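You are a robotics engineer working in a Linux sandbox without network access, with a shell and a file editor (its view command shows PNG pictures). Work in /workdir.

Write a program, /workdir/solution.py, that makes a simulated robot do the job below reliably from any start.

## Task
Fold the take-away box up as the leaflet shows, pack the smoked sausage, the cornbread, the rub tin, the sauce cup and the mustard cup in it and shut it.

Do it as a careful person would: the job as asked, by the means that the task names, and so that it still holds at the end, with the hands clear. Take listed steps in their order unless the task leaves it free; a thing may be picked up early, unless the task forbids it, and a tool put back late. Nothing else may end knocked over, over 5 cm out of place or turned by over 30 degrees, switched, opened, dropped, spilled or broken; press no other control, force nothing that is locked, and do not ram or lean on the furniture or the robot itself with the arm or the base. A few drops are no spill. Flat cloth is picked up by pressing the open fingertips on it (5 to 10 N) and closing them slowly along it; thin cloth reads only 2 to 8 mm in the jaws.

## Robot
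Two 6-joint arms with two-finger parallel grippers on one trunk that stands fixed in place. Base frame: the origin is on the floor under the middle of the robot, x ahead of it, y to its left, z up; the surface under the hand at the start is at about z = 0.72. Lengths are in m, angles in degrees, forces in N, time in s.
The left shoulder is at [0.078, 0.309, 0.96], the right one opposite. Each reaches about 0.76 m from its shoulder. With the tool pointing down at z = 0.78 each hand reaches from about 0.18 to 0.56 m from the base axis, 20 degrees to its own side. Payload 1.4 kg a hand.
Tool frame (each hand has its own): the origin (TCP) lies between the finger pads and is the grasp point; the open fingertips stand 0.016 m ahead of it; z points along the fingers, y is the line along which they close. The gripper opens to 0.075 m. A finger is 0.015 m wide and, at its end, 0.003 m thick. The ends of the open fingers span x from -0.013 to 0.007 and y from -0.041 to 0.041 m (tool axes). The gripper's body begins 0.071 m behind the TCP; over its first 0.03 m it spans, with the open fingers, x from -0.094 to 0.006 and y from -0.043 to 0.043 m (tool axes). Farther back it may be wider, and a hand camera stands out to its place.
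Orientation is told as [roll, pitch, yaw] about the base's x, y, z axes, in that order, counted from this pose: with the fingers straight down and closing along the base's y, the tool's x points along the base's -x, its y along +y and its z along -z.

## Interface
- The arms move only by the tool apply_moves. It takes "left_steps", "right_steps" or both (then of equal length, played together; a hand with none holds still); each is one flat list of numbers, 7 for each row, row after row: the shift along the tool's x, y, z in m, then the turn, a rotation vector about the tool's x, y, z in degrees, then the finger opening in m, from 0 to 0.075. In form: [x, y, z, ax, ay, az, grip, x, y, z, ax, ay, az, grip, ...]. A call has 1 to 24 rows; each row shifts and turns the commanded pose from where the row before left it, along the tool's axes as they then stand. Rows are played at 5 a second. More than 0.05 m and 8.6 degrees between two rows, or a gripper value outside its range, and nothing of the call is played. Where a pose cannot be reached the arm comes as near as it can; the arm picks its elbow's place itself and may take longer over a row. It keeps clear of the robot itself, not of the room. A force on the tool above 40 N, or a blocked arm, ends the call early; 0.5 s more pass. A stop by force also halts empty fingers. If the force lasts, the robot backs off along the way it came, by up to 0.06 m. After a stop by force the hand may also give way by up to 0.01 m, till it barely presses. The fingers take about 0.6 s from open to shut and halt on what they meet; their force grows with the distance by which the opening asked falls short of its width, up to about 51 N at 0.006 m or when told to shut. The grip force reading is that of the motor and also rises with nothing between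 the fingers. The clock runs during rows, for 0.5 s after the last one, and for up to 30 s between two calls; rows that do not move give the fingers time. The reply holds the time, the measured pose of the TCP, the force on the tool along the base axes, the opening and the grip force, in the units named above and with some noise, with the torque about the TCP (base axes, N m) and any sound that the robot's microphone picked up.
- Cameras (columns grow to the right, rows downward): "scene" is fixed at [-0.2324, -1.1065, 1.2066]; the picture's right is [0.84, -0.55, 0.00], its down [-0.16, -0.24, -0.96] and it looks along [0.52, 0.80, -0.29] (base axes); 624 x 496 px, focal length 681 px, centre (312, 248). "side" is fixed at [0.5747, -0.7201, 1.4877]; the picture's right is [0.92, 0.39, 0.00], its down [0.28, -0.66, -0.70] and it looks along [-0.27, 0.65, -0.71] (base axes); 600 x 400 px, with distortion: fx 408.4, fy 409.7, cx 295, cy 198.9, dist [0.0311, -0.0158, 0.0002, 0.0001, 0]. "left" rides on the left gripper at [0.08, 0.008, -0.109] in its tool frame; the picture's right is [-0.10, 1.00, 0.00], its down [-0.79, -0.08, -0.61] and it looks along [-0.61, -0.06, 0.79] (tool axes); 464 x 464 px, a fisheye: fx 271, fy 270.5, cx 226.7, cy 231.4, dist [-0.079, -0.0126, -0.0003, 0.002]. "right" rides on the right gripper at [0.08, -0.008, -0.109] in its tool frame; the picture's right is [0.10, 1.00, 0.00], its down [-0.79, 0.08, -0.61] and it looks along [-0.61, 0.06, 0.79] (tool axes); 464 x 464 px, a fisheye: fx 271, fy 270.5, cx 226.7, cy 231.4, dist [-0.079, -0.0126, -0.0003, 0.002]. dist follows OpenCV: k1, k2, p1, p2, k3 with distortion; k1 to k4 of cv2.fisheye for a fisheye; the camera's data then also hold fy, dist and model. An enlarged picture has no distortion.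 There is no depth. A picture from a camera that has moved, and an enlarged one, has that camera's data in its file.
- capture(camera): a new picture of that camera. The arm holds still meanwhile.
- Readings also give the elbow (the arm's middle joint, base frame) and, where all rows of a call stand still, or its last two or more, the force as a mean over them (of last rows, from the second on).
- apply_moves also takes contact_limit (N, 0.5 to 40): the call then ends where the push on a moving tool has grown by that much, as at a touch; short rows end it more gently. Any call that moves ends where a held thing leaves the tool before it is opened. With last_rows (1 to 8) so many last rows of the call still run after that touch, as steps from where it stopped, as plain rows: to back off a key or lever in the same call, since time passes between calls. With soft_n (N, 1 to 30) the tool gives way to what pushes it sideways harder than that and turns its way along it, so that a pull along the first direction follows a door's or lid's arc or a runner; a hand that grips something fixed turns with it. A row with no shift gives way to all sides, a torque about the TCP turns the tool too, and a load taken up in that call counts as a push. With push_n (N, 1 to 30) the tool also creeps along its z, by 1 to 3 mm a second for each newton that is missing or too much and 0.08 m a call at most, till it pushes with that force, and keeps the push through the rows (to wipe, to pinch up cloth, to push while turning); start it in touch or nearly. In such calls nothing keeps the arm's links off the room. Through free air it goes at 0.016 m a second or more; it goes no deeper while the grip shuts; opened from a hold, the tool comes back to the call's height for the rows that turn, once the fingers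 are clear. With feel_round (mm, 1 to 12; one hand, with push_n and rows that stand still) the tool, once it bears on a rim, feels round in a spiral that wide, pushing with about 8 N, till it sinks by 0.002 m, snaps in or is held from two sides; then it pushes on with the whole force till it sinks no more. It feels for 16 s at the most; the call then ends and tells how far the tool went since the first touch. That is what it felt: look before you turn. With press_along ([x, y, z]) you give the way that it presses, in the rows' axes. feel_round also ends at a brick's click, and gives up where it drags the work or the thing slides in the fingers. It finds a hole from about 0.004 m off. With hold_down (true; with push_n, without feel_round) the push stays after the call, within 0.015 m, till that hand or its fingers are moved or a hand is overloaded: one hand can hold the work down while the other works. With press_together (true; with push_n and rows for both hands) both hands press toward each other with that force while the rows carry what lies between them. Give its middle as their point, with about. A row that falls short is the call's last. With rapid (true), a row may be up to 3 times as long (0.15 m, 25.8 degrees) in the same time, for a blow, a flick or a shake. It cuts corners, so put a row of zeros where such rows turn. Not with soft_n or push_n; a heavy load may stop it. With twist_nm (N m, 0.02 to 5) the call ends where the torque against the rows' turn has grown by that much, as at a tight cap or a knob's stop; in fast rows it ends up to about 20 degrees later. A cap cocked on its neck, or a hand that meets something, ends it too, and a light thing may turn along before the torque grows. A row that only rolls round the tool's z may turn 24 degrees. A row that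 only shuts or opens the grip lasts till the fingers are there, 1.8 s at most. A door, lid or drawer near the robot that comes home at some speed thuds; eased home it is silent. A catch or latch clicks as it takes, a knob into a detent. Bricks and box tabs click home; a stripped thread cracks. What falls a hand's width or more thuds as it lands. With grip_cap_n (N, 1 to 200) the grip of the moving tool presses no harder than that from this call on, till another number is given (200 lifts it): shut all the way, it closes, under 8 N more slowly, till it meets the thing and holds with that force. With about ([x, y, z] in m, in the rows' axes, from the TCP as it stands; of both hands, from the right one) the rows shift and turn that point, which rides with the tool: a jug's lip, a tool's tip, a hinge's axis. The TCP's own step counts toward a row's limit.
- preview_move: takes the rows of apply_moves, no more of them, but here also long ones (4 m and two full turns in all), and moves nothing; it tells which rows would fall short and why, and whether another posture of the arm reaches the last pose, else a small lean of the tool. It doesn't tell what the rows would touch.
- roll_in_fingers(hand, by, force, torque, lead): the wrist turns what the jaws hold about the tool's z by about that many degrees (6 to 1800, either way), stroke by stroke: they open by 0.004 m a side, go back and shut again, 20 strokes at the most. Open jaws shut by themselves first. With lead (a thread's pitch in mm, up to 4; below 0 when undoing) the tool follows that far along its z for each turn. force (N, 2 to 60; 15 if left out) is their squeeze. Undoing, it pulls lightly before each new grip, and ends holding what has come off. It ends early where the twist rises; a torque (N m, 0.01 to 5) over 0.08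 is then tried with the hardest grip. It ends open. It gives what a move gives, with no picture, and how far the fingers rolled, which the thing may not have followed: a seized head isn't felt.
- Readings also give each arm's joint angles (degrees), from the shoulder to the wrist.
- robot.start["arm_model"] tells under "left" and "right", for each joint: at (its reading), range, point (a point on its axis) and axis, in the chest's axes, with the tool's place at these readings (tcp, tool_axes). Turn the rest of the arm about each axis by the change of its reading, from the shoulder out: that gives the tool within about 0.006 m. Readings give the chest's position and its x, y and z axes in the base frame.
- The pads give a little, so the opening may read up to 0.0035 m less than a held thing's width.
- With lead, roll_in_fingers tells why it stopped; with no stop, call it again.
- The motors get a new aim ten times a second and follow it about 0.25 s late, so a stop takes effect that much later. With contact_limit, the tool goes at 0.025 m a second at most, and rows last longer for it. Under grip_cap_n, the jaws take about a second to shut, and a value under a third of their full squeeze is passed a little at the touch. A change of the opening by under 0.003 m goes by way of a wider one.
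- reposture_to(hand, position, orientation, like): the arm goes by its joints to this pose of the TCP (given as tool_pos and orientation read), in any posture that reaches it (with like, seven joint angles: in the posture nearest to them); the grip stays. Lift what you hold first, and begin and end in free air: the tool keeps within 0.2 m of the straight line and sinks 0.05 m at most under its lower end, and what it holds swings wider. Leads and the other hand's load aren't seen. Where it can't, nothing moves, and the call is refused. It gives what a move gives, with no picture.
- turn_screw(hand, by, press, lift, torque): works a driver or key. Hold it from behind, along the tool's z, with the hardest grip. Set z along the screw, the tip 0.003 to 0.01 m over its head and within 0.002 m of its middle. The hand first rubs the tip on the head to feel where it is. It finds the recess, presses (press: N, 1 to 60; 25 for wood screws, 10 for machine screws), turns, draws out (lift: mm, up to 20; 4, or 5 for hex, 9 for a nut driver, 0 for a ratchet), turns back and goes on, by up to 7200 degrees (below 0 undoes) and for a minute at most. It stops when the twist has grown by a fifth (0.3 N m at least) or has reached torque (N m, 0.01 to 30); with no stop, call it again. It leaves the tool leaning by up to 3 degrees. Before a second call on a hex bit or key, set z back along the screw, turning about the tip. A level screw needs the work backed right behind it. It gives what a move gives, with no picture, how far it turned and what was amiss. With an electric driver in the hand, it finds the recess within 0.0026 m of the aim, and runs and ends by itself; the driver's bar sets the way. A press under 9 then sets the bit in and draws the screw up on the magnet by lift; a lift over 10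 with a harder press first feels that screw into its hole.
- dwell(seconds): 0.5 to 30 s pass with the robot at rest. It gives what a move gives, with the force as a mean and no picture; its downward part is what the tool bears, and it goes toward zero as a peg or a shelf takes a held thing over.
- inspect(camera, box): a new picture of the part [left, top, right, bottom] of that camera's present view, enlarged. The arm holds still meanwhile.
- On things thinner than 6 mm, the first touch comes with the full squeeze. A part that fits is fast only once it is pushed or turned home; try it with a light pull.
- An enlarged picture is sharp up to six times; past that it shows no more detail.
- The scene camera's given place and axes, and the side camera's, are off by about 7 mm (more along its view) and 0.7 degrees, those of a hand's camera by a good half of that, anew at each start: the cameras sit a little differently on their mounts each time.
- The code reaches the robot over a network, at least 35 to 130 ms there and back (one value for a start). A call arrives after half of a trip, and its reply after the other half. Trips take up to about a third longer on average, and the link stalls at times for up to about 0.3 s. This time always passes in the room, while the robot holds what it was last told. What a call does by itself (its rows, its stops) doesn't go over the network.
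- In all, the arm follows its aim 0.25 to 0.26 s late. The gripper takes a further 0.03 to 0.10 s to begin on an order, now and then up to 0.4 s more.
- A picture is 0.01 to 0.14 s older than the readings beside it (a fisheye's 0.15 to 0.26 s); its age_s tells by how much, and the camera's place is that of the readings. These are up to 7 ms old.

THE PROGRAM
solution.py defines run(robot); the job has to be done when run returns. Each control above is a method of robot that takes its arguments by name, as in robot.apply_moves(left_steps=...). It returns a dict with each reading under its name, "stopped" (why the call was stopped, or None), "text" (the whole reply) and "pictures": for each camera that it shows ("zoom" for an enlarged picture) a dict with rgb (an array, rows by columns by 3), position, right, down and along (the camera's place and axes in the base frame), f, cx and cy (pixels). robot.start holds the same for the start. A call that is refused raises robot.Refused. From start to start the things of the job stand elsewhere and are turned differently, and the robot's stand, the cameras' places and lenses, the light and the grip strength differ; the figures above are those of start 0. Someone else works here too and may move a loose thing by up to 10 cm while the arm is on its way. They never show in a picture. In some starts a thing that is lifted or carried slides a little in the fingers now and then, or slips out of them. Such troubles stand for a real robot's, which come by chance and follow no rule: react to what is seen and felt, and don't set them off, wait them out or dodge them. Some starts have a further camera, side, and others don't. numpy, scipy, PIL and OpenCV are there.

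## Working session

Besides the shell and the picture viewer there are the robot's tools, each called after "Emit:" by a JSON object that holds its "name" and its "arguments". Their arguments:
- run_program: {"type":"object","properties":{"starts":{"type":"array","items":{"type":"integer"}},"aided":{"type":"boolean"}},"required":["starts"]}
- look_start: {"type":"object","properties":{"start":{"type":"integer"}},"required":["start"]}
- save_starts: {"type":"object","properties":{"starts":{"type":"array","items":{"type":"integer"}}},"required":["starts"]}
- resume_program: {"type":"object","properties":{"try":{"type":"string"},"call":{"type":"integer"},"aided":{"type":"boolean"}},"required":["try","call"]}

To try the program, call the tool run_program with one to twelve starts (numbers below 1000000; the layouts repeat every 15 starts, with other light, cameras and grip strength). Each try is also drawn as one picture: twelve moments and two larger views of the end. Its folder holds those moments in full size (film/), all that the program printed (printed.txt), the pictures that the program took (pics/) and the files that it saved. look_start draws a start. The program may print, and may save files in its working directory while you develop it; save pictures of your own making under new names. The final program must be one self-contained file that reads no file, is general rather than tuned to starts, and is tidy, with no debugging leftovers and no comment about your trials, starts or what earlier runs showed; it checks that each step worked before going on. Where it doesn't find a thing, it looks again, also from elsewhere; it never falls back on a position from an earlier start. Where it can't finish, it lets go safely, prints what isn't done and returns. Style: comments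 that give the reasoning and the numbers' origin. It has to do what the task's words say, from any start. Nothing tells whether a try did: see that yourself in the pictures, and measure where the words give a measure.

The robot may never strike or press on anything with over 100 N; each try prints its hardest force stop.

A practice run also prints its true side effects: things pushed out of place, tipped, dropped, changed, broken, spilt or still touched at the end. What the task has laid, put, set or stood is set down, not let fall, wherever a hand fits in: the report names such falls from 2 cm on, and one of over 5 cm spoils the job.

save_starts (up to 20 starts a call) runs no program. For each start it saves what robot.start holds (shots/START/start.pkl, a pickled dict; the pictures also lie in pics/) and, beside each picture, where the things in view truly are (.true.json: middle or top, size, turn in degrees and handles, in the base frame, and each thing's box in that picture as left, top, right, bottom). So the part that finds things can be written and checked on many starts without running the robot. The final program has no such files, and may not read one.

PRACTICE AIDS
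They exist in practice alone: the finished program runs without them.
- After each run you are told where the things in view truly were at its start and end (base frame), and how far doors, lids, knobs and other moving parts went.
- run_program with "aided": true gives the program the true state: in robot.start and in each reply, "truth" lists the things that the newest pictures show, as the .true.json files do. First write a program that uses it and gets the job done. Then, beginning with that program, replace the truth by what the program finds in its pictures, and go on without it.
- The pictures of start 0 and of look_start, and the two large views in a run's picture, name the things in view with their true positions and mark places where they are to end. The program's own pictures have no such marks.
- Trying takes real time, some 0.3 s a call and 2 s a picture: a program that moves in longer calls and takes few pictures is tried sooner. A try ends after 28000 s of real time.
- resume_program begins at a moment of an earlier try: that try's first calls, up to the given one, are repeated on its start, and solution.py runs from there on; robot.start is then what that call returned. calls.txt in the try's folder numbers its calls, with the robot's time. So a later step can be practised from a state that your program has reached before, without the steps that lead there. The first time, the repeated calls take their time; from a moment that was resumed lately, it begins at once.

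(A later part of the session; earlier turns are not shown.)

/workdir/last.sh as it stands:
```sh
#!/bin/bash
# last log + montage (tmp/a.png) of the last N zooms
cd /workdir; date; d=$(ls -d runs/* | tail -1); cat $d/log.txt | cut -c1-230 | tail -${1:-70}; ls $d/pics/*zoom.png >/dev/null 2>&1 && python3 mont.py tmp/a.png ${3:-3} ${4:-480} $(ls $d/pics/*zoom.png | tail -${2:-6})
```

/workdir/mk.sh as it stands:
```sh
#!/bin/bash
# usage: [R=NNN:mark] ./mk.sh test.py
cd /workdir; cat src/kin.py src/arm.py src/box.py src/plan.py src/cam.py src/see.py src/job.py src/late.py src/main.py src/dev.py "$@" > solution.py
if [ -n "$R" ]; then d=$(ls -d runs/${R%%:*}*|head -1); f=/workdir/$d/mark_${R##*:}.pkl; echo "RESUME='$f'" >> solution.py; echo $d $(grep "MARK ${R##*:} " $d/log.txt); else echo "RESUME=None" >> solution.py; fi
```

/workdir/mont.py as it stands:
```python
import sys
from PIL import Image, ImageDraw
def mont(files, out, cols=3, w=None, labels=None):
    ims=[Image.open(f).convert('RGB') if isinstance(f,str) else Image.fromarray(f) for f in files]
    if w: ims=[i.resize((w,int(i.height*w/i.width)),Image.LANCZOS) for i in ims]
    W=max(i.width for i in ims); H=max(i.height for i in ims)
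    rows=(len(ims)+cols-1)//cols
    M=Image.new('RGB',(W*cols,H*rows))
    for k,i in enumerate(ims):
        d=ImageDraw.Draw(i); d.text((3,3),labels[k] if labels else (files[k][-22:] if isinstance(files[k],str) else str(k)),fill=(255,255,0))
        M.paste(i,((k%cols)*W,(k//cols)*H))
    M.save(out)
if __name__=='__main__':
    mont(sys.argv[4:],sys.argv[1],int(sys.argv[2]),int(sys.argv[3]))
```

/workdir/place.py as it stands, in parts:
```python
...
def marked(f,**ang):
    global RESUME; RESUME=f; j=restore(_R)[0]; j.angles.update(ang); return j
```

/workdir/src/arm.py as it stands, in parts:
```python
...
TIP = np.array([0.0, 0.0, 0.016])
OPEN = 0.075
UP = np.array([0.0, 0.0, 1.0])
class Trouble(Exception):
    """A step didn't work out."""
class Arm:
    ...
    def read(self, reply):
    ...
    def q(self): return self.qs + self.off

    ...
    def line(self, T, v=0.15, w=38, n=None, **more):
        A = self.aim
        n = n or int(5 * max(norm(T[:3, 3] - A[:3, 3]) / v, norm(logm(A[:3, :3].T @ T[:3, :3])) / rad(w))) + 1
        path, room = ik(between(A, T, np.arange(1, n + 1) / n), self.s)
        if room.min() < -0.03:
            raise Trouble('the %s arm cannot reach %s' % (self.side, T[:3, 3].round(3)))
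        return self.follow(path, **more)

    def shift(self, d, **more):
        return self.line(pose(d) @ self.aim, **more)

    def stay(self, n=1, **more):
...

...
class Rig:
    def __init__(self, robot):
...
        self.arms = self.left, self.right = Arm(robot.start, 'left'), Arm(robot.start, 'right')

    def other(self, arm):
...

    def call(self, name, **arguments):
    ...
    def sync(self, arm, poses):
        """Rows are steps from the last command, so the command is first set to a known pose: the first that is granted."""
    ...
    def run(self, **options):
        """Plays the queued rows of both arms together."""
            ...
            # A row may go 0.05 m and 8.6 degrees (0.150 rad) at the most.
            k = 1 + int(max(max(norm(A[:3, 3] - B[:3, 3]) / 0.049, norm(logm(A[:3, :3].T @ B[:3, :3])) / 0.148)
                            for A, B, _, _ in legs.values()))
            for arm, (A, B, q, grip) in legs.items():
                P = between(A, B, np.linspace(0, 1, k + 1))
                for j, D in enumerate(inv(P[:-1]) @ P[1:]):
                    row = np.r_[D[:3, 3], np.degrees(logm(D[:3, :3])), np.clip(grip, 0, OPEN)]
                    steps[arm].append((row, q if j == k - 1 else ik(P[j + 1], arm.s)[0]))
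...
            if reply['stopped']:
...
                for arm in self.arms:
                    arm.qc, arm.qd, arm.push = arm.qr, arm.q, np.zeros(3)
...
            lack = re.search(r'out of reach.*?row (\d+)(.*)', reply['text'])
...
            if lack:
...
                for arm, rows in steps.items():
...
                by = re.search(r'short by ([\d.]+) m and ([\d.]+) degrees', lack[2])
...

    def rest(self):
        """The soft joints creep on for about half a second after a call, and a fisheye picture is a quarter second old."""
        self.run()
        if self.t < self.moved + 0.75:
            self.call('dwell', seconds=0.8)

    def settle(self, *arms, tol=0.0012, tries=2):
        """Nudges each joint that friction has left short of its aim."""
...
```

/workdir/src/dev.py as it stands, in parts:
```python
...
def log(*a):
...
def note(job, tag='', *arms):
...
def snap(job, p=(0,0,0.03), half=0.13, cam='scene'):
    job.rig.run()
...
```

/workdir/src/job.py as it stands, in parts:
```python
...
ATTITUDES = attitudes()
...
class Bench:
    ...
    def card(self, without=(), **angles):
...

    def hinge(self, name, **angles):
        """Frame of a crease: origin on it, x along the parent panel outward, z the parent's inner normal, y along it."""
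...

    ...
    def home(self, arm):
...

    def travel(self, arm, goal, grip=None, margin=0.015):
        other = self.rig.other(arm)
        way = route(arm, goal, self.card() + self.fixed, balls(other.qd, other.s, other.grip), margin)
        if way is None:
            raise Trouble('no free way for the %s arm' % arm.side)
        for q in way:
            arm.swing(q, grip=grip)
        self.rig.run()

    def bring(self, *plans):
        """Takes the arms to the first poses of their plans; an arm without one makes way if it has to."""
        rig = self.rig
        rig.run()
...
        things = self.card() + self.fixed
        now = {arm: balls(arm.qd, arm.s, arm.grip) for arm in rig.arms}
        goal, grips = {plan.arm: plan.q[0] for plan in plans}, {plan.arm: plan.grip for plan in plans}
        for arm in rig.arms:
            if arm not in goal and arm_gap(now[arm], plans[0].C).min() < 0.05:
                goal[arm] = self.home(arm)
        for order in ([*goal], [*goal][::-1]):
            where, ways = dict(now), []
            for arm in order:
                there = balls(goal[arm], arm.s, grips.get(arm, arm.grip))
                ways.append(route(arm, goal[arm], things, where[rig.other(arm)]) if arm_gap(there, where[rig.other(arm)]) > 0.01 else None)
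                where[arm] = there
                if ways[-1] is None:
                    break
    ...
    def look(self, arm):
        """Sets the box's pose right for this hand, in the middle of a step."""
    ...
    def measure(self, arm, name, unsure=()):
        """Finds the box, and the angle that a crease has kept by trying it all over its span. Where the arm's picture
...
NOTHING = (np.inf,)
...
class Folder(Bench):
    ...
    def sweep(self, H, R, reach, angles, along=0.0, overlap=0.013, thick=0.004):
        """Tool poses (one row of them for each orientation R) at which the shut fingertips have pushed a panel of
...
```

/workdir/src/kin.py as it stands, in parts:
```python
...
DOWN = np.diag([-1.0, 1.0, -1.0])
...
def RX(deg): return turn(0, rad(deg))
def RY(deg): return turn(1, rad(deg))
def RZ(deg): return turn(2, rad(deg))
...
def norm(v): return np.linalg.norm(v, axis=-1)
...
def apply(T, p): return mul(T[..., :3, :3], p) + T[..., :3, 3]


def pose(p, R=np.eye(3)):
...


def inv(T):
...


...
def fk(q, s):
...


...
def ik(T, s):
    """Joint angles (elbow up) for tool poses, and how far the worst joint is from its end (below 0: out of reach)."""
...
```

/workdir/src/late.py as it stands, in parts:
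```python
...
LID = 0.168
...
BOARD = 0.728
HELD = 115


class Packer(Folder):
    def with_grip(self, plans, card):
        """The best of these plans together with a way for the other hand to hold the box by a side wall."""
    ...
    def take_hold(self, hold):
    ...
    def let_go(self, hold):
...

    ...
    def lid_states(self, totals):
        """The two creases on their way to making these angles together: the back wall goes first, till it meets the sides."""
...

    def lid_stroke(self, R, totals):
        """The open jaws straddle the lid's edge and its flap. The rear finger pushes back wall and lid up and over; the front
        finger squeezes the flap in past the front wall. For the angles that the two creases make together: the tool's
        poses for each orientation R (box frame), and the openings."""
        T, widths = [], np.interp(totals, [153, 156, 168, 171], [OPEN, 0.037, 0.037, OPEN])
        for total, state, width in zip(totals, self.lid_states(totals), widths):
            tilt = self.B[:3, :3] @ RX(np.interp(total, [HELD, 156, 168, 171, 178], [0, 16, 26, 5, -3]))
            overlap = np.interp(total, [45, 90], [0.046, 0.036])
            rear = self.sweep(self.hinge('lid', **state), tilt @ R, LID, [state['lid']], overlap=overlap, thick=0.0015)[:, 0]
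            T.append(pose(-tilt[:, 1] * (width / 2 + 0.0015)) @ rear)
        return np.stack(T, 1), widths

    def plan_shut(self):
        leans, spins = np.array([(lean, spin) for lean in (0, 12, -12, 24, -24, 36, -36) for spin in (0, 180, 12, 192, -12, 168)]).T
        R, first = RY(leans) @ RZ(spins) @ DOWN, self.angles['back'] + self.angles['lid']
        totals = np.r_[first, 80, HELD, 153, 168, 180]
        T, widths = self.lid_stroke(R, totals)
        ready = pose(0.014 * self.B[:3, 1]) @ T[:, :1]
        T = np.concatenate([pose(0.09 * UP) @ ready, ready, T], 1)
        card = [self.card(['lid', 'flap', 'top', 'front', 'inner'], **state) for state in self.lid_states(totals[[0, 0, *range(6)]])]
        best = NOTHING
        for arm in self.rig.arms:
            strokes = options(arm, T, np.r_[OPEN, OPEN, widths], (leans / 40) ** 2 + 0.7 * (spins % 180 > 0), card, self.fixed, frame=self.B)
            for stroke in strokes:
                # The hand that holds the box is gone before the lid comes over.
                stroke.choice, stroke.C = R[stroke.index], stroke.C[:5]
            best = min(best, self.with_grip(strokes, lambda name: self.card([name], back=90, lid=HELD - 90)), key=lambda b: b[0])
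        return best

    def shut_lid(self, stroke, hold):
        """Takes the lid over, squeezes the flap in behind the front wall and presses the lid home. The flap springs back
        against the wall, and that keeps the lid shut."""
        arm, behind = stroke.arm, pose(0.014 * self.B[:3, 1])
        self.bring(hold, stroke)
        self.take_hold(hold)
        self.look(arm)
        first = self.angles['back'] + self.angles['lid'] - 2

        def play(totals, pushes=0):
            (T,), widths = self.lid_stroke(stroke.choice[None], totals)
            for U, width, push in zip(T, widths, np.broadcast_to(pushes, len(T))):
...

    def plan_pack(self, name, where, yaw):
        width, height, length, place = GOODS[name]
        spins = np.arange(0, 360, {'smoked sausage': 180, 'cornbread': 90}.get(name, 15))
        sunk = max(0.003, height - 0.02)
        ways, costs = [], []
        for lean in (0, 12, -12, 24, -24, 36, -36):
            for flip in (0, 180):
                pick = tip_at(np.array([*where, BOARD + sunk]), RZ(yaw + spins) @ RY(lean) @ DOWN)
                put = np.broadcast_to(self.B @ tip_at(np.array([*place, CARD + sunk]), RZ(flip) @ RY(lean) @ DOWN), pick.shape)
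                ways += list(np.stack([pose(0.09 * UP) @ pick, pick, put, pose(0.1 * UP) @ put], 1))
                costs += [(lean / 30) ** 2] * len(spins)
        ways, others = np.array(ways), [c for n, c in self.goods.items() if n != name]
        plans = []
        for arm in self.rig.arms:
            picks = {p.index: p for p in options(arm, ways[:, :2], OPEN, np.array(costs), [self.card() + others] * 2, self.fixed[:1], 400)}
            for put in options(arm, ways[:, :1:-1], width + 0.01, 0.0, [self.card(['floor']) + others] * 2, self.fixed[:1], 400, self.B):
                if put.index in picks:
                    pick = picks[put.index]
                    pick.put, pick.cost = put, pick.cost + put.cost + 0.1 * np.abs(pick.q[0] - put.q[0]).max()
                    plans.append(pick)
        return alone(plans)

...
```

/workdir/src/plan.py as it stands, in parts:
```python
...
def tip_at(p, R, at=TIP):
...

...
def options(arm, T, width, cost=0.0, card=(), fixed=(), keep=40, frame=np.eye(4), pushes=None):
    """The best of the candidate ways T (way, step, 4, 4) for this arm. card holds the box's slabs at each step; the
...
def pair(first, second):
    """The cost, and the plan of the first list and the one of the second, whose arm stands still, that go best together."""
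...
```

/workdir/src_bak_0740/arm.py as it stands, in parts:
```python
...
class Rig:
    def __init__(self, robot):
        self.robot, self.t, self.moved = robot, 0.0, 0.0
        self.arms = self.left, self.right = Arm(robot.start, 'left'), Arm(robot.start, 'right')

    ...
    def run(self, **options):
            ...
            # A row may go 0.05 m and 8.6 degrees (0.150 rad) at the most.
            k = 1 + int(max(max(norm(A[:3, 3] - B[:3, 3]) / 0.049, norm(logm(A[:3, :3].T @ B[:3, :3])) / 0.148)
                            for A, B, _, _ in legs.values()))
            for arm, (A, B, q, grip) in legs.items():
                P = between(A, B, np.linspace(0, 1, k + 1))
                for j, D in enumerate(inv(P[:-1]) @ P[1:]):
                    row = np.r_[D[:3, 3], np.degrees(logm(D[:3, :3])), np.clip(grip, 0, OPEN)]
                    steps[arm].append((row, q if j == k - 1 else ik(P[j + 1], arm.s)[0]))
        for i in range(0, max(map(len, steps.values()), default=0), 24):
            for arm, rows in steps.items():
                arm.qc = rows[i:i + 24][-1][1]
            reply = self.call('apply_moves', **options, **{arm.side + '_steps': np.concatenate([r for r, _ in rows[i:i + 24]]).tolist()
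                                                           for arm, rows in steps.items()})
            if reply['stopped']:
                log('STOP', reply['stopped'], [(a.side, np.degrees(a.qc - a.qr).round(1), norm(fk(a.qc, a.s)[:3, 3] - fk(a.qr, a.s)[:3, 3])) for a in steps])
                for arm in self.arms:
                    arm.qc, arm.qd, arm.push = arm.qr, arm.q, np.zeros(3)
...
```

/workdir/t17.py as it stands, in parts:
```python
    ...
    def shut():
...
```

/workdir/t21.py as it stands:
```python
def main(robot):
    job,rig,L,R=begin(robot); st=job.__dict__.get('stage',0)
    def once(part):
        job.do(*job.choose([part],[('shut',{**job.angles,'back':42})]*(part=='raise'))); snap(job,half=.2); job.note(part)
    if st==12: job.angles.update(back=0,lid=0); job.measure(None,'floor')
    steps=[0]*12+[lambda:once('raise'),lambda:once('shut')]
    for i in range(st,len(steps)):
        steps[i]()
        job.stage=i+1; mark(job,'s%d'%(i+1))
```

View /workdir/tmp/a.png

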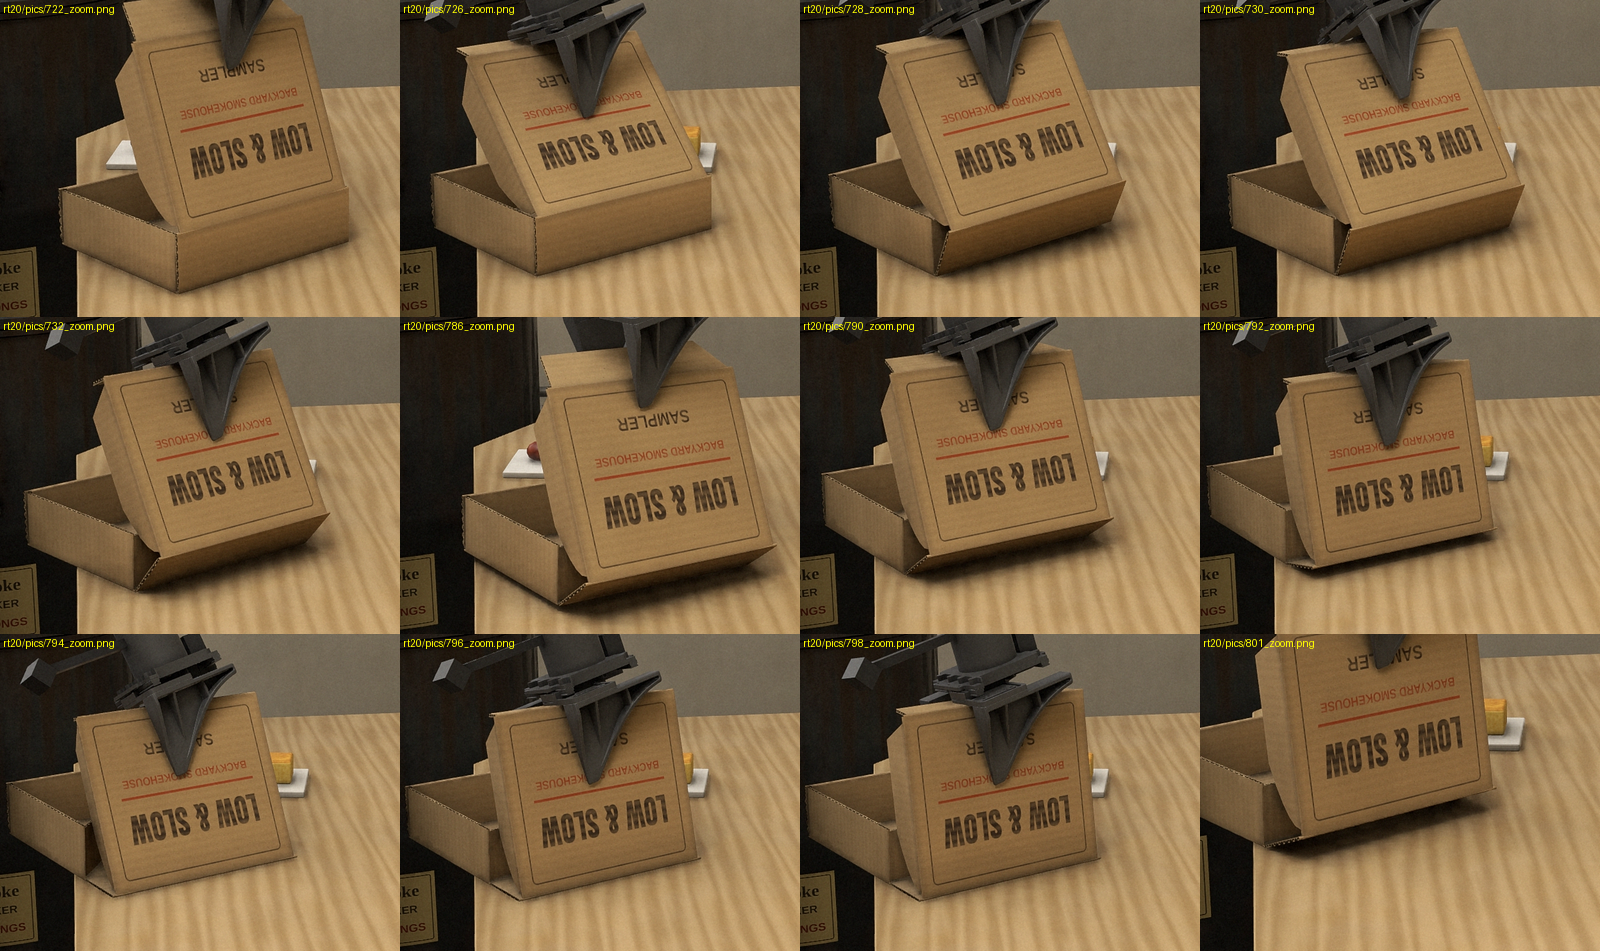

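```bash
cd /workdir && python3 - <<'EOF'
s=open('src/arm.py').read()
a=s.index("        for i in range(0, max(map(len, steps.values()), default=0), 24):"); b=s.index("    def rest(self):")
s=s[:a]+'''        done, total, missed = 0, max(map(len, steps.values()), default=0), 0.0
        while done < total:
            part = {arm: rows[done:done + 24] for arm, rows in steps.items()}
            for arm, rows in part.items():
                arm.qc = rows[-1][1]
            reply = self.call('apply_moves', **options, **{arm.side + '_steps': np.concatenate([r for r, _ in rows]).tolist()
                                                           for arm, rows in part.items()})
            if reply['stopped']:
                log('STOP', reply['stopped'][:90], [(a.side, np.degrees(a.qc - a.qr).round(1)) for a in steps])
                for arm in self.arms:
                    arm.qc, arm.qd, arm.push = arm.qr, arm.q, np.zeros(3)
                raise Trouble('a move was stopped: ' + reply['stopped'][:90])
            lack = re.search(r'out of reach.*?row (\\d+)(.*)', reply['text'])
            done += int(lack[1]) if lack else 24
            if lack:
                # The call ended with the row that fell short, so the command is that row's, or nearly; a little may be left out.
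                log('SHORT', lack[0][:200])
                for arm, rows in steps.items():
                    arm.qc = rows[min(done, total) - 1][1]
                by = re.search(r'short by ([\\d.]+) m and ([\\d.]+) degrees', lack[2])
                missed += float(by[1]) + float(by[2]) / 500 + 0.001 if by else 1
                self.adrift = True
                if missed > 0.025:
                    raise Trouble('a move fell short' + lack[2][:90])

'''+s[b:]
s=s.replace("self.robot, self.t, self.moved = robot, 0.0, 0.0","self.robot, self.t, self.moved, self.adrift = robot, 0.0, 0.0, False")
open('src/arm.py','w').write(s)
s=open('src/job.py').read()
s=s.replace("""        rig.run()
        things = self.card() + self.fixed
""","""        rig.run()
        if rig.adrift:
            self.resync()
        things = self.card() + self.fixed
""")
s=s.replace("""        for arm in rig.arms:
            rig.sync(arm, [pose(h * UP) @ arm.T for h in (0.005, 0.02, 0.04)] + [fk(self.home(arm), arm.s)])
""","""        self.resync()

    def resync(self):
        for arm in self.rig.arms:
            self.rig.sync(arm, [pose(h * UP) @ fk(arm.qs, arm.s) for h in (0.005, 0.02, 0.04)] + [fk(self.home(arm), arm.s)])
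        self.rig.adrift = False
""")
open('src/job.py','w').write(s)
EOF
R=066_start20:s12 ./mk.sh t21.py; rm -f tmp/a.png
```

```text
runs/066_start20 MARK s12 731
```

Emit:
{"name": "resume_program", "arguments": {"try": "runs/066_start20", "call": 731, "aided": true}}

```text
start 20: the program ran to its end; ended at 1474 s after 66 calls; force stops 0; side effects: sampler flap is still touched; picture: runs/069_start20/film.png
truly, at the start (base frame, m): take-away box middle [0.45, -0.016, 0.721], turned -175.0 degrees; smoked sausage middle [0.361, 0.318, 0.739], turned 168.0 degrees; take-away box inside top [0.45, -0.018, 0.723], turned -175.0 degrees; cornbread middle [0.479, 0.293, 0.741], turned 78.0 degrees; rub tin middle [0.501, -0.447, 0.739], turned -97.0 degrees; sauce cup middle [0.332, -0.426, 0.742], turned -97.0 degrees; mustard cup middle [0.416, -0.437, 0.742], turned -97.0 degrees; take-away box right lid wing middle [0.352, -0.255, 0.721], turned to 0.0 degrees (shut 90.0, open 0.0); take-away box right back ear middle [0.332, -0.142, 0.721], turned to 0.0 degrees (shut 90.0, open 0.0); take-away box right front ear middle [0.313, 0.087, 0.721], turned to -0.0 degrees (shut 90.0, open 0.0); take-away box lid middle [0.469, -0.242, 0.721], turned to 0.0 degrees (shut 90.0, open 0.0); take-away box back wall middle [0.46, -0.132, 0.721], turned to -0.0 degrees (shut 90.0, open 0.0); take-away box right side middle [0.322, -0.027, 0.721], turned to 0.0 degrees (shut 90.0, open 0.0); take-away box lid flap middle [0.478, -0.347, 0.721], turned to 0.0 degrees (shut 90.0, open 0.0); take-away box front wall middle [0.44, 0.099, 0.721], turned to -0.0 degrees (shut 90.0, open 0.0); take-away box wall top middle [0.438, 0.129, 0.721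], turned to -0.0 degrees (shut 90.0, open 0.0)
truly, at the end (base frame, m): take-away box middle [0.35, 0.043, 0.721], turned -86.0 degrees; smoked sausage middle [0.307, 0.076, 0.734], turned -91.0 degrees; take-away box inside top [0.352, 0.043, 0.723], turned -86.0 degrees; cornbread middle [0.308, -0.006, 0.736], turned 87.0 degrees; rub tin middle [0.384, 0.051, 0.734], turned -31.0 degrees; sauce cup middle [0.387, -0.005, 0.737], turned -34.0 degrees; mustard cup middle [0.393, 0.122, 0.742], turned -5.0 degrees; take-away box lid flap middle [0.371, 0.044, 0.932], turned to -0.7 degrees (shut 90.0, open 0.0); take-away box lid middle [0.424, 0.048, 0.84], turned to 60.1 degrees (shut 90.0, open 0.0); take-away box right lid wing middle [0.411, -0.048, 0.833], turned to 95.8 degrees (shut 90.0, open 0.0); take-away box left lid wing middle [0.397, 0.144, 0.833], turned to 89.7 degrees (shut 90.0, open 0.0); take-away box wall top middle [0.264, 0.037, 0.775], turned to 80.6 degrees (shut 90.0, open 0.0); take-away box back wall middle [0.452, 0.05, 0.745], turned to 59.8 degrees (shut 90.0, open 0.0); take-away box right back ear middle [0.441, -0.023, 0.748], turned to 89.0 degrees (shut 90.0, open 0.0); take-away box right side middle [0.357, -0.058, 0.748], turned to 90.4 degrees (shut 90.0, open 0.0); take-away box left back ear middle [0.431, 0.121, 0.748], turned to 89.0 degrees (shut 90.0, open 0.0)
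truly, parts that move: take-away box right lid wing turns from 90 (shut) to 0 (open) degrees: 0 at the start, 0 to 96.5 on the way, 95.8 at the end; take-away box right back ear turns from 90 (shut) to 0 (open) degrees: 0 at the start, 0 to 90.9 on the way, 89 at the end; take-away box right front ear turns from 90 (shut) to 0 (open) degrees: -0 at the start, -0 to 89.6 on the way, 89.6 at the end; take-away box lid turns from 90 (shut) to 0 (open) degrees: 0 at the start, -0.3 to 93.7 on the way, 60.1 at the end; take-away box back wall turns from 90 (shut) to 0 (open) degrees: -0 at the start, -0 to 90.5 on the way, 59.8 at the end; take-away box right side turns from 90 (shut) to 0 (open) degrees: 0 at the start, 0 to 90.5 on the way, 90.4 at the end; take-away box lid flap turns from 90 (shut) to 0 (open) degrees: 0 at the start, -55.3 to 57.2 on the way, -0.7 at the end; take-away box front wall turns from 90 (shut) to 0 (open) degrees: -0 at the start, -0 to 89.6 on the way, 89.5 at the end
```

```bash
cd /workdir && ./last.sh 40 8 4 400 | cut -c1-220
```

```text
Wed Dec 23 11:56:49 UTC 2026
735 t1360 measure floor 0 (1 views) |  
PLAN raise 1.0 ['r', 'l']
741 t1370 hold l -101,11,33 e 1,1,-1 F 0,-2,8 w2 g51 | side-=90 | dB -2,-1 0
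SHORT out of reach, approached as far as the arm can: row 21 (row 21: the arm would meet the other arm; short by 0.005 m and 1.0 degrees)
749 t1381 raised r -4,89,237 e -4,9,2 F 1,3,-0 w2 g51 l -98,13,33 e 2,2,-2 F 1,-2,10 w2 g51 | flap=54 lid=12 
  look 755 r s17 n34 0.72 [-1.  1. -1.] [ 0.1 -0.2  0.5]
755 t1395 measure back 31 (1 views) | flap=57 lid=-0 
756 t1395 raise |  
MARK s13 756
PLAN shut 3.0 ['r', 'l']
PLACE 2.0 [0.369 0.004] -149.0
765 t1414 hold l -98,-45,33 e 3,0,-1 F -0,2,10 w2 g51 |  
769 t1420 115 r -1,40,182/-1,-35,179 e -1,5,5 F 4,1,-0 w75 g0 | flap=44 lid=22 backE-=90 
773 t1428 153 r 1,-24,126/1,-96,105 e 1,5,8 F 3,4,3 w75 g0 | lid=58 | dB 1,-6 0
775 t1430 156 r -2,-37,111/-2,-73,101 e -2,-6,0 F -4,-4,3 w37 g1 | flap=-19 lid=75 wing-=97 | dB 1,25 -2
777 t1432 168 r -0,-47,77/-1,-81,62 e -0,-7,-7 F 3,2,2 w37 g1 | flap=-26 lid=88 wing-=90 
779 t1434 171 r 11,-32,65/11,-106,55 e 11,11,-15 F -4,-1,2 w75 g0 | flap=-3 lid=90 | dB 7,8 2
781 t1437 182 r 11,-31,58/11,-106,58 e 11,13,3 F 1,-0,13 w75 g0 | flap=-46 lid=93 
784 t1446 eased r -3,-41,148/-2,-115,152 e -2,4,-5 F -0,-1,-2 w75 g0 | flap=-6 lid=68 wing+=96 
  look 786 r s-7 n20 0.61 [-1. -9.  1.] [-0.2  0.3 -0.6]
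  look 790 l s0 n18 0.49 [-8. -3. -0.] [0.  0.2 0.1]
  look 793 r s-8 n23 0.53 [ 3. -3.  0.] [-0.   0.1 -4.5]
  look 797 r s-27 n8 0.13 [-0.  7. -1.] [ 0.1 -0.2 -0.2]
ap(job,half=.2); job.note(part)
    ~~~~~~^^^^^^^^^^^^^^^^^^^^^^^^^^^^^^^^^^^^^^^^^^^^^^^^^^^^^^^^^^^^^^^^^^^^^^^^^
  File "solution.py", line 1913, in do
    self.shut_lid(*plans)
    ~~~~~~~~~~~~~^^^^^^^^
  File "solution.py", line 1719, in shut_lid
    self.measure(arm, 'lid')
    ~~~~~~~~~~~~^^^^^^^^^^^^
  File "solution.py", line 2009, in measure
    n=job.__dict__.get('_shots',0); _measure(job,arm,name,unsure); sp=job.rig.robot; t={TN[k]:v['now'] for k,v in sp.fresh.items() if k in TN}
                                    ~~~~~~~~^^^^^^^^^^^^^^^^^^^^^
  File "solution.py", line 1047, in measure
    raise Trouble('the box is not to be seen')
<run_path>.Trouble: the box is not to be seen
```

View /workdir/tmp/a.png

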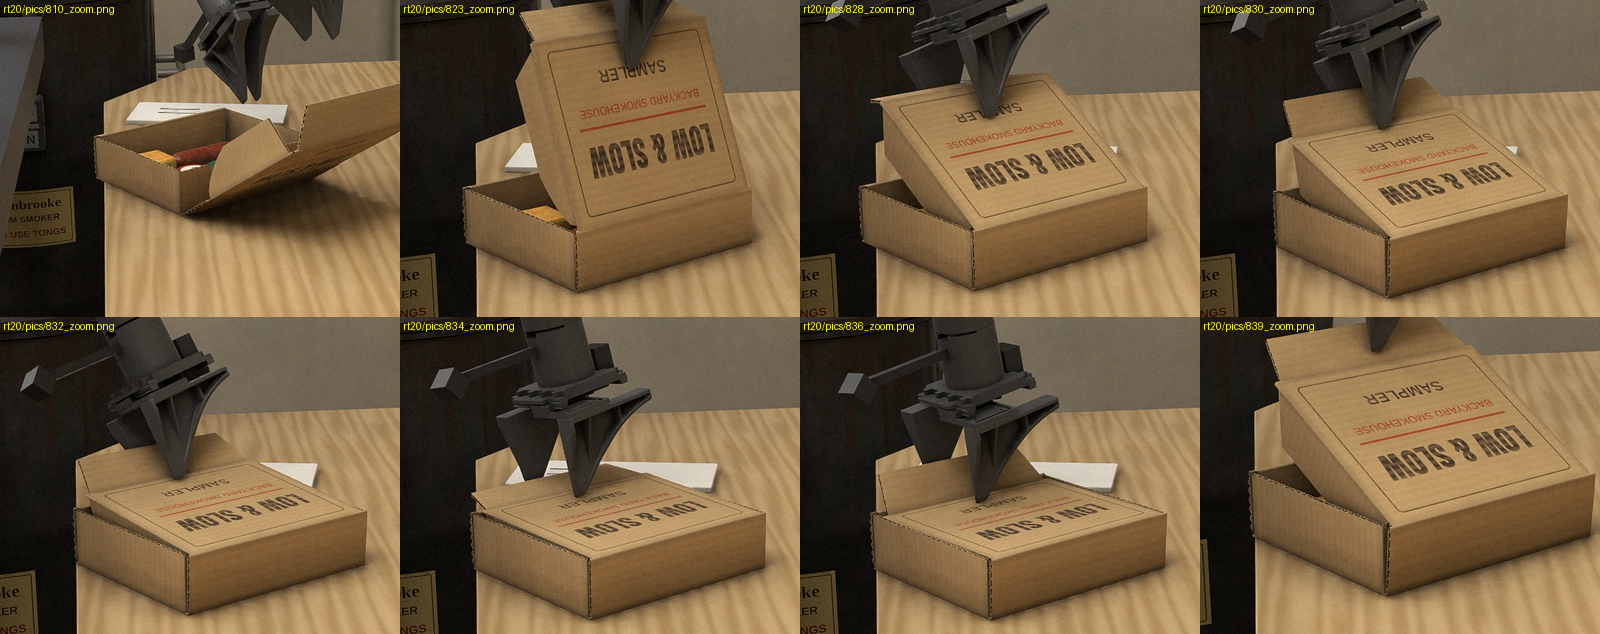

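```bash
cd /workdir && python3 - <<'EOF'
s=open('src/late.py').read()
a=s.index("    def lid_stroke(self"); b=s.index("    def plan_pack(self")
s=s[:a]+'''    def lid_stroke(self, R, totals):
        """One fingertip pushes back wall and lid up and over. From 148 degrees on it slides back along the lid, and the other
        finger drops behind the back wall. For the angles that the two creases make together: the tool's poses for each
        orientation R (box frame), and the openings."""
        T, widths = [], []
        for total, state in zip(totals, self.lid_states(totals)):
            H, overlap = self.hinge('lid', **state), np.interp(total, [45, 90, 148, 156], [0.04, 0.034, 0.036, 0.108])
            tilt, width = 18, np.interp(total, [148, 152], [0, OPEN])
            if total > 156:
                to_wall = np.array([0.094, 0.041]) - apply(inv(self.B) @ H, [LID - overlap, 0, -0.004])[1:]
                tilt = np.interp(total, [156, 157], [tilt, np.degrees(np.arctan2(-to_wall[1], to_wall[0]))])
                width = np.interp(total, [157, HOOKED], [OPEN, min(norm(to_wall), OPEN)])
            tilted = self.B[:3, :3] @ RX(-tilt)
            lead = self.sweep(H, tilted @ R, LID, [state['lid']], overlap=overlap, thick=0.003)[:, 0]
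            T.append(pose(tilted[:, 1] * width / 2) @ lead)
            widths.append(width)
        return np.stack(T, 1), np.array(widths)

    def horn_poses(self, R, places):
        """Tool poses with the shut fingertips' leading face at these places (y, z) over the front wall."""
        thick = np.abs(R[..., 1, :2]) @ [0.0065, 0.003]
        return np.stack([self.B @ tip_at(np.stack([0 * thick, y - thick, z + 0 * thick], -1), R) for y, z in places], -3)

    def plan_shut(self):
        leans, spins = np.array([(lean, spin) for lean in (0, 12, -12, 24, -24, 36, -36) for spin in (0, 180, 12, 192, -12, 168)]).T
        R, first = RY(leans) @ RZ(spins) @ DOWN, self.angles['back'] + self.angles['lid']
        totals = np.r_[first, 80, HELD, 148, HOOKED, 180]
        T, widths = self.lid_stroke(R, totals)
        ready = pose(0.014 * self.B[:3, 1]) @ T[:, :1]
        T = np.concatenate([pose(0.09 * UP) @ ready, ready, T], 1)
        card = [self.card(['lid', 'flap', 'back'], **state) for state in self.lid_states(totals[[0, 0, *range(6)]])]
        # The flank that meets the flap's edge is to lean away from it by about 15 degrees; the fingers' backs slope by 14.
        slope = np.degrees(np.arctan2(ATTITUDES[:, 1, 2], -ATTITUDES[:, 2, 2])) - 14 * np.abs(ATTITUDES[:, 1, 1]) - 45 * np.maximum(-ATTITUDES[:, 1, 0], 0)
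        use = (slope > 6) & (slope < 30)
        horns, best = self.horn_poses(ATTITUDES[use], [(-0.14, 0.13), *HORN]), NOTHING
        shutting = [self.card(['flap', 'top', 'front', 'inner'], back=90, lid=HOOKED - 90)] * horns.shape[1]
        for arm in self.rig.arms:
            strokes = options(arm, T, np.r_[0, 0, widths], (leans / 40) ** 2 + 0.7 * (spins % 180 > 0), card, self.fixed, 8, self.B)
            guides = options(self.rig.other(arm), horns, 0.0, ((slope[use] - 15) / 15) ** 2, shutting, self.fixed, 30, self.B) if strokes else []
            for stroke in strokes:
                stroke.choice, early, stroke.C = R[stroke.index], stroke.C[:5], stroke.C[-2:]
                cost, *both = pair([stroke], guides)
                if cost < best[0]:
                    stroke.guide, stroke.cost, stroke.C = both[1], cost, early
                    best = min(best, self.with_grip([stroke], lambda name: self.card([name], back=90, lid=HELD - 85)), key=lambda b: b[0])
        return best

    def shut_lid(self, stroke, hold):
        """One hand takes the lid over and backs the box; the other guides the flap in behind the front wall, like a
        shoehorn. The flap springs back against the wall, and that keeps the lid shut."""
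        arm, horn, ahead = stroke.arm, hold.arm, self.B[:3, 1]
        self.bring(hold, stroke)
        self.take_hold(hold)
        self.look(arm)
        first = self.angles['back'] + self.angles['lid'] - 2

        def play(totals, pushes=0, places=(), force=0):
            (T,), widths = self.lid_stroke(stroke.choice[None], totals)
            for U, width, push in zip(T, widths, np.broadcast_to(pushes, len(T))):
                arm.line(U, n=1, grip=width, push=-push * UP - force * ahead, at=TIP - [0, width / 2 * np.sign(U[:3, 1] @ ahead), 0])
            for place in places:
                horn.line(self.horn_poses(stroke.guide.T[0, :3, :3], [place])[0], n=1, push=force * ahead, at=TIP)
            self.rig.run()
            snap(self, (0, 0, .07), .14); self.note('%.0f' % totals[-1], arm, horn)

        T, behind = self.lid_stroke(stroke.choice[None], np.array([first]))[0][0, 0], pose(0.014 * ahead)
        arm.line(pose(0.08 * UP) @ behind @ T).line(behind @ T, v=0.1).line(T, v=0.05)
        play(np.linspace(first, HELD, 18)[1:])
        self.let_go(hold)
        self.angles.update(self.lid_states(np.array([HELD]))[0])
        self.travel(horn, self.home(horn), 0.0)
        play(np.linspace(HELD, 148, 14)[1:], 1)
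        play(np.r_[np.linspace(148, 156, 12)[1:], np.linspace(156, HOOKED, 9)[1:]], np.linspace(1, 2.5, 19))
        self.angles.update(back=90, lid=HOOKED - 90)
        self.travel(horn, stroke.guide.q[0])
        horn.line(self.B @ stroke.guide.T[1], v=0.1)
        self.rig.settle(horn)
        play(np.full(12, HOOKED), 3, np.linspace(*HORN, 12), 4)
        play(np.linspace(HOOKED, 166, 10), np.linspace(4, 10, 10), [HORN[1]] * 10, 4)
        play(np.linspace(166, 173, 10), 11, np.linspace(HORN[1], (-0.079, 0.061), 10), 3)
        play(np.full(4, 173), 9, np.linspace((-0.085, 0.062), HORN[0], 4))
        play(np.r_[np.linspace(174, 183, 7), [183] * 5], 12)
        self.rig.call('dwell', seconds=5)
        arm.stay(3, push=0 * UP).stay(1, grip=OPEN).shift(0.1 * UP, v=0.05)
        horn.shift(0.08 * UP)
        snap(self, (0, 0, .05), .13); self.note('eased', arm)
        self.angles.update(back=90, lid=90, flap=90)
        self.rig.call('dwell', seconds=25)
        snap(self, (0, 0, .05), .13); self.note('later')
        self.measure(None, 'lid')

'''+s[b:]
s=s.replace("HELD = 115\n","HELD, HOOKED = 105, 158\nHORN = (-0.125, 0.066), (-0.068, 0.061)\n")
open('src/late.py','w').write(s)
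EOF
R=069_start20:s13 ./mk.sh t21.py; rm -f tmp/a.png
```

```text
runs/069_start20 MARK s13 756
```

Emit:
{"name": "resume_program", "arguments": {"try": "runs/069_start20", "call": 756, "aided": true}}

```text
start 20: the program ran to its end; ended at 1399 s after 0 calls; force stops 0; side effects: none; picture: runs/070_start20/film.png
truly, at the start (base frame, m): take-away box middle [0.45, -0.016, 0.721], turned -175.0 degrees; smoked sausage middle [0.361, 0.318, 0.739], turned 168.0 degrees; take-away box inside top [0.45, -0.018, 0.723], turned -175.0 degrees; cornbread middle [0.479, 0.293, 0.741], turned 78.0 degrees; rub tin middle [0.501, -0.447, 0.739], turned -97.0 degrees; sauce cup middle [0.332, -0.426, 0.742], turned -97.0 degrees; mustard cup middle [0.416, -0.437, 0.742], turned -97.0 degrees; take-away box right lid wing middle [0.352, -0.255, 0.721], turned to 0.0 degrees (shut 90.0, open 0.0); take-away box right back ear middle [0.332, -0.142, 0.721], turned to 0.0 degrees (shut 90.0, open 0.0); take-away box right front ear middle [0.313, 0.087, 0.721], turned to -0.0 degrees (shut 90.0, open 0.0); take-away box lid middle [0.469, -0.242, 0.721], turned to 0.0 degrees (shut 90.0, open 0.0); take-away box back wall middle [0.46, -0.132, 0.721], turned to -0.0 degrees (shut 90.0, open 0.0); take-away box right side middle [0.322, -0.027, 0.721], turned to 0.0 degrees (shut 90.0, open 0.0); take-away box lid flap middle [0.478, -0.347, 0.721], turned to 0.0 degrees (shut 90.0, open 0.0); take-away box front wall middle [0.44, 0.099, 0.721], turned to -0.0 degrees (shut 90.0, open 0.0); take-away box wall top middle [0.438, 0.129, 0.721], turned to -0.0 degrees (shut 90.0, open 0.0)
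truly, at the end (base frame, m): take-away box middle [0.375, 0.036, 0.721], turned -148.0 degrees; smoked sausage middle [0.377, 0.084, 0.734], turned -150.0 degrees; take-away box inside top [0.375, 0.035, 0.723], turned -148.0 degrees; cornbread middle [0.309, 0.042, 0.736], turned 29.0 degrees; rub tin middle [0.399, 0.011, 0.734], turned -91.0 degrees; sauce cup middle [0.357, -0.02, 0.737], turned -91.0 degrees; mustard cup middle [0.453, 0.043, 0.737], turned -89.0 degrees; take-away box left side middle [0.46, 0.09, 0.748], turned to 90.0 degrees (shut 90.0, open 0.0); take-away box lid flap middle [0.522, -0.197, 0.863], turned to 57.2 degrees (shut 90.0, open 0.0); take-away box wall top middle [0.328, 0.109, 0.775], turned to 80.6 degrees (shut 90.0, open 0.0); take-away box inner wall middle [0.331, 0.105, 0.75], turned to 98.5 degrees (shut 90.0, open 0.0); take-away box front wall middle [0.327, 0.111, 0.748], turned to 89.5 degrees (shut 90.0, open 0.0); take-away box left back ear middle [0.482, 0.002, 0.748], turned to 89.1 degrees (shut 90.0, open 0.0); take-away box right lid wing middle [0.4, -0.181, 0.815], turned to 96.5 degrees (shut 90.0, open 0.0); take-away box lid middle [0.484, -0.137, 0.796], turned to -0.3 degrees (shut 90.0, open 0.0); take-away box left lid wing middle [0.558, -0.08, 0.814], turned to 101.1 degrees (shut 90.0, open 0.0)
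truly, parts that move: take-away box right lid wing turns from 90 (shut) to 0 (open) degrees: 0 at the start, 0 to 96.5 on the way, 96.5 at the end; take-away box right back ear turns from 90 (shut) to 0 (open) degrees: 0 at the start, 0 to 90.9 on the way, 90.9 at the end; take-away box right front ear turns from 90 (shut) to 0 (open) degrees: -0 at the start, -0 to -0 on the way, -0 at the end; take-away box lid turns from 90 (shut) to 0 (open) degrees: 0 at the start, -0.3 to 12.2 on the way, -0.3 at the end; take-away box back wall turns from 90 (shut) to 0 (open) degrees: -0 at the start, -0 to 32.8 on the way, 32.8 at the end; take-away box right side turns from 90 (shut) to 0 (open) degrees: 0 at the start, 0 to 90.5 on the way, 90.5 at the end; take-away box lid flap turns from 90 (shut) to 0 (open) degrees: 0 at the start, 0 to 57.2 on the way, 57.2 at the end; take-away box front wall turns from 90 (shut) to 0 (open) degrees: -0 at the start, -0 to 89.6 on the way, 89.5 at the end
```

```bash
cd /workdir && ./last.sh 30 12 4 360 | cut -c1-220
```

```text
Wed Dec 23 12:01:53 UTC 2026
PLAN shut inf []
PLACE inf
ion.py", line 2067, in run
    try: main(robot)
         ~~~~^^^^^^^
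  File "solution.py", line 2076, in main
    steps[i]()
    ~~~~~~~~^^
  File "solution.py", line 2074, in <lambda>
    steps=[0]*12+[lambda:once('raise'),lambda:once('shut')]
                                              ~~~~^^^^^^^^
  File "solution.py", line 2072, in once
    job.do(*job.choose([part],[('shut',{**job.angles,'back':42})]*(part=='raise'))); snap(job,half=.2); job.note(part)
            ~~~~~~~~~~^^^^^^^^^^^^^^^^^^^^^^^^^^^^^^^^^^^^^^^^^^^^^^^^^^^^^^^^^^^^
  File "solution.py", line 1905, in choose
    raise Trouble('no way is found to fold the ' + part)
<run_path>.Trouble: no way is found to fold the shut
```

View /workdir/tmp/a.png

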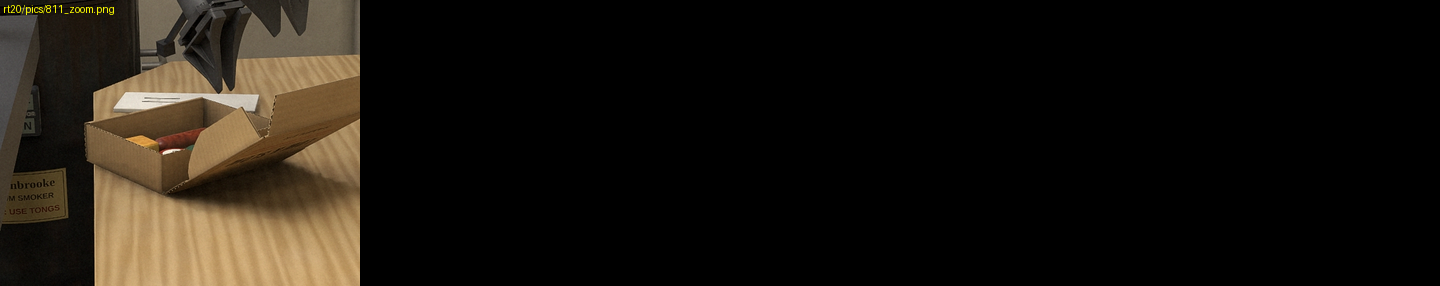

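```bash
cd /workdir && cat place.py | head -40; cat > tmp/p20.py <<'EOF'
import sys; sys.path.insert(0,'/workdir')
exec(open('/workdir/place.py').read().split("if __name__")[0])
job=marked('/workdir/runs/069_start20/mark_s13.pkl')
_o=options
def options(arm,T,*a,**k):
    r=_o(arm,T,*a,**k); q,room=ik(T,arm.s); print(arm.side,T.shape,len(r),[round(p.cost,1) for p in r[:3]],np.degrees(room[room.min(1).argmax()]).round()); return r
print(job.angles); print(job.plan_shut()[0])
EOF
python3 tmp/p20.py 2>&1 | head -20
```

```text
# cost of plans vs. box placement (no obstacles). usage: from place import *
import os,pickle,time,sys,numpy as np
_st=pickle.load(open('/workdir/runs/037_start22/survey.pkl','rb'))[0]
os.chdir('/tmp'); _n=__name__; exec(open('/workdir/solution.py').read()); log=print
class _R: start=_st; Refused=KeyError
def make(x,y,yaw,**ang):
    j=Job(_R); j.B=pose([x,y,.72],RZ(yaw)); j.bare=np.ones(GRID.shape[:2]); j.angles.update(ang); j.goods={}
    for a in j.rig.arms: a.qd=j.home(a)
    return j
def why(j,p,card=None):
    a=p.arm; C=p.C[:len(p.q)]; T=fk(p.q,a.s)
    return '%s c%.1f room%.0f body%.0f tab%.0f z%s x%s'%(a.side[0],p.cost,np.degrees(ik(T,a.s)[1].min()),body_gap(C).min()*1e3,(C[...,2]-RADII-TABLE)[:,4:].min()*1e3,T[-1,:3,2].round(1),T[-1,:3,0].round(1))
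SIDES={'side+':90,'side-':90}
EARS_={**SIDES,**{e+s:82 for e in('front ear','back ear') for s in'+-'}}
FRONT={**EARS_,'front':90,'top':90,'inner':90,'front ear+':90,'front ear-':90}
ALL={**FRONT,'flap':95,'wing+':82,'wing-':82}
def marked(f,**ang):
    global RESUME; RESUME=f; j=restore(_R)[0]; j.angles.update(ang); return j
{'front': np.float64(88.65631123702433), 'top': np.float64(81.13982950593673), 'inner': np.float64(98.46004783456983), 'back': np.float64(31.0), 'lid': np.float64(0.0), 'flap': np.float64(54.32136425063174), 'side+': np.float64(90.19644254792182), 'front ear+': np.float64(89.6), 'back ear+': np.float64(90.2161897513424), 'wing+': np.float64(96.83153312953462), 'side-': np.float64(90.65590542872674), 'front ear-': np.float64(88.1959821485552), 'back ear-': np.float64(89.3803650123384), 'wing-': np.float64(100.21208537081202)}
left (42, 8, 4, 4) 0 [] [-117. -112. -103.  -37.   -8.   20.  -66.  -67.]
right (42, 8, 4, 4) 0 [] [33. 50. 52. 46. 49. 63.  4.  2.]
inf
```

```bash
cd /workdir && sed -i "s/apply(inv(self.B) @ H, \[LID - overlap, 0, -0.004\])/apply(inv(self.B) @ H, RY(-state['lid']) @ [LID - overlap, 0, -0.004])/" src/late.py && R=069_start20:s13 ./mk.sh t21.py && python3 tmp/p20.py 2>&1 | tail -n +2 | cut -c1-150 | (head -5; tail -1)
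```

```text
runs/069_start20 MARK s13 756
left (42, 8, 4, 4) 0 [] [-117. -112. -103.  -37.   -8.   20.  -23.   20.]
right (42, 8, 4, 4) 8 [np.float64(0.4), np.float64(0.5), np.float64(0.8)] [55. 57. 58. 67. 66. 61. 54. 54.]
left (215, 3, 4, 4) 30 [np.float64(0.1), np.float64(0.1), np.float64(0.1)] [45. 46. 52.]
left (14, 2, 4, 4) 4 [np.float64(43.5), np.float64(45.1), np.float64(50.9)] [57. 66.]
left (14, 2, 4, 4) 5 [np.float64(39.9), np.float64(41.5), np.float64(47.6)] [59. 59.]
```

Emit:
{"name": "resume_program", "arguments": {"try": "runs/069_start20", "call": 756, "aided": true}}

```text
start 20: the program ran to its end; ended at 1502 s after 47 calls; force stops 0; side effects: none; picture: runs/071_start20/film.png
truly, at the start (base frame, m): take-away box middle [0.45, -0.016, 0.721], turned -175.0 degrees; smoked sausage middle [0.361, 0.318, 0.739], turned 168.0 degrees; take-away box inside top [0.45, -0.018, 0.723], turned -175.0 degrees; cornbread middle [0.479, 0.293, 0.741], turned 78.0 degrees; rub tin middle [0.501, -0.447, 0.739], turned -97.0 degrees; sauce cup middle [0.332, -0.426, 0.742], turned -97.0 degrees; mustard cup middle [0.416, -0.437, 0.742], turned -97.0 degrees; take-away box right lid wing middle [0.352, -0.255, 0.721], turned to 0.0 degrees (shut 90.0, open 0.0); take-away box right back ear middle [0.332, -0.142, 0.721], turned to 0.0 degrees (shut 90.0, open 0.0); take-away box right front ear middle [0.313, 0.087, 0.721], turned to -0.0 degrees (shut 90.0, open 0.0); take-away box lid middle [0.469, -0.242, 0.721], turned to 0.0 degrees (shut 90.0, open 0.0); take-away box back wall middle [0.46, -0.132, 0.721], turned to -0.0 degrees (shut 90.0, open 0.0); take-away box right side middle [0.322, -0.027, 0.721],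 turned to 0.0 degrees (shut 90.0, open 0.0); take-away box lid flap middle [0.478, -0.347, 0.721], turned to 0.0 degrees (shut 90.0, open 0.0); take-away box front wall middle [0.44, 0.099, 0.721], turned to -0.0 degrees (shut 90.0, open 0.0); take-away box wall top middle [0.438, 0.129, 0.721], turned to -0.0 degrees (shut 90.0, open 0.0)
truly, at the end (base frame, m): take-away box middle [0.324, 0.141, 0.721], turned -156.0 degrees; smoked sausage middle [0.335, 0.19, 0.734], turned -157.0 degrees; take-away box inside top [0.325, 0.14, 0.723], turned -156.0 degrees; cornbread middle [0.261, 0.157, 0.736], turned 21.0 degrees; rub tin middle [0.345, 0.111, 0.734], turned -99.0 degrees; sauce cup middle [0.299, 0.087, 0.737], turned -99.0 degrees; mustard cup middle [0.404, 0.135, 0.737], turned -97.0 degrees; take-away box lid middle [0.405, -0.037, 0.808], turned to 0.2 degrees (shut 90.0, open 0.0); take-away box lid flap middle [0.43, -0.094, 0.883], turned to 56.3 degrees (shut 90.0, open 0.0); take-away box left lid wing middle [0.485, 0.011, 0.826], turned to 101.0 degrees (shut 90.0, open 0.0); take-away box right lid wing middle [0.314, -0.066, 0.826], turned to 96.4 degrees (shut 90.0, open 0.0); take-away box back wall middle [0.369, 0.041, 0.738], turned to 39.0 degrees (shut 90.0, open 0.0); take-away box left back ear middle [0.425, 0.093, 0.748], turned to 89.9 degrees (shut 90.0, open 0.0); take-away box right back ear middle [0.294, 0.034, 0.748], turned to 90.8 degrees (shut 90.0, open 0.0); take-away box left side middle [0.417, 0.183, 0.748], turned to 90.2 degrees (shut 90.0, open 0.0); take-away box right side middle [0.232, 0.1, 0.748], turned to 90.4 degrees (shut 90.0, open 0.0)
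truly, parts that move: take-away box right lid wing turns from 90 (shut) to 0 (open) degrees: 0 at the start, 0 to 96.5 on the way, 96.4 at the end; take-away box right back ear turns from 90 (shut) to 0 (open) degrees: 0 at the start, 0 to 90.9 on the way, 90.8 at the end; take-away box right front ear turns from 90 (shut) to 0 (open) degrees: -0 at the start, -0 to -0 on the way, -0 at the end; take-away box lid turns from 90 (shut) to 0 (open) degrees: 0 at the start, -0.4 to 9.7 on the way, 0.2 at the end; take-away box back wall turns from 90 (shut) to 0 (open) degrees: -0 at the start, -0 to 90.5 on the way, 39 at the end; take-away box right side turns from 90 (shut) to 0 (open) degrees: 0 at the start, 0 to 90.4 on the way, 90.4 at the end; take-away box lid flap turns from 90 (shut) to 0 (open) degrees: 0 at the start, 0 to 57.2 on the way, 56.3 at the end; take-away box front wall turns from 90 (shut) to 0 (open) degrees: -0 at the start, -0 to 89.5 on the way, 89.5 at the end
```

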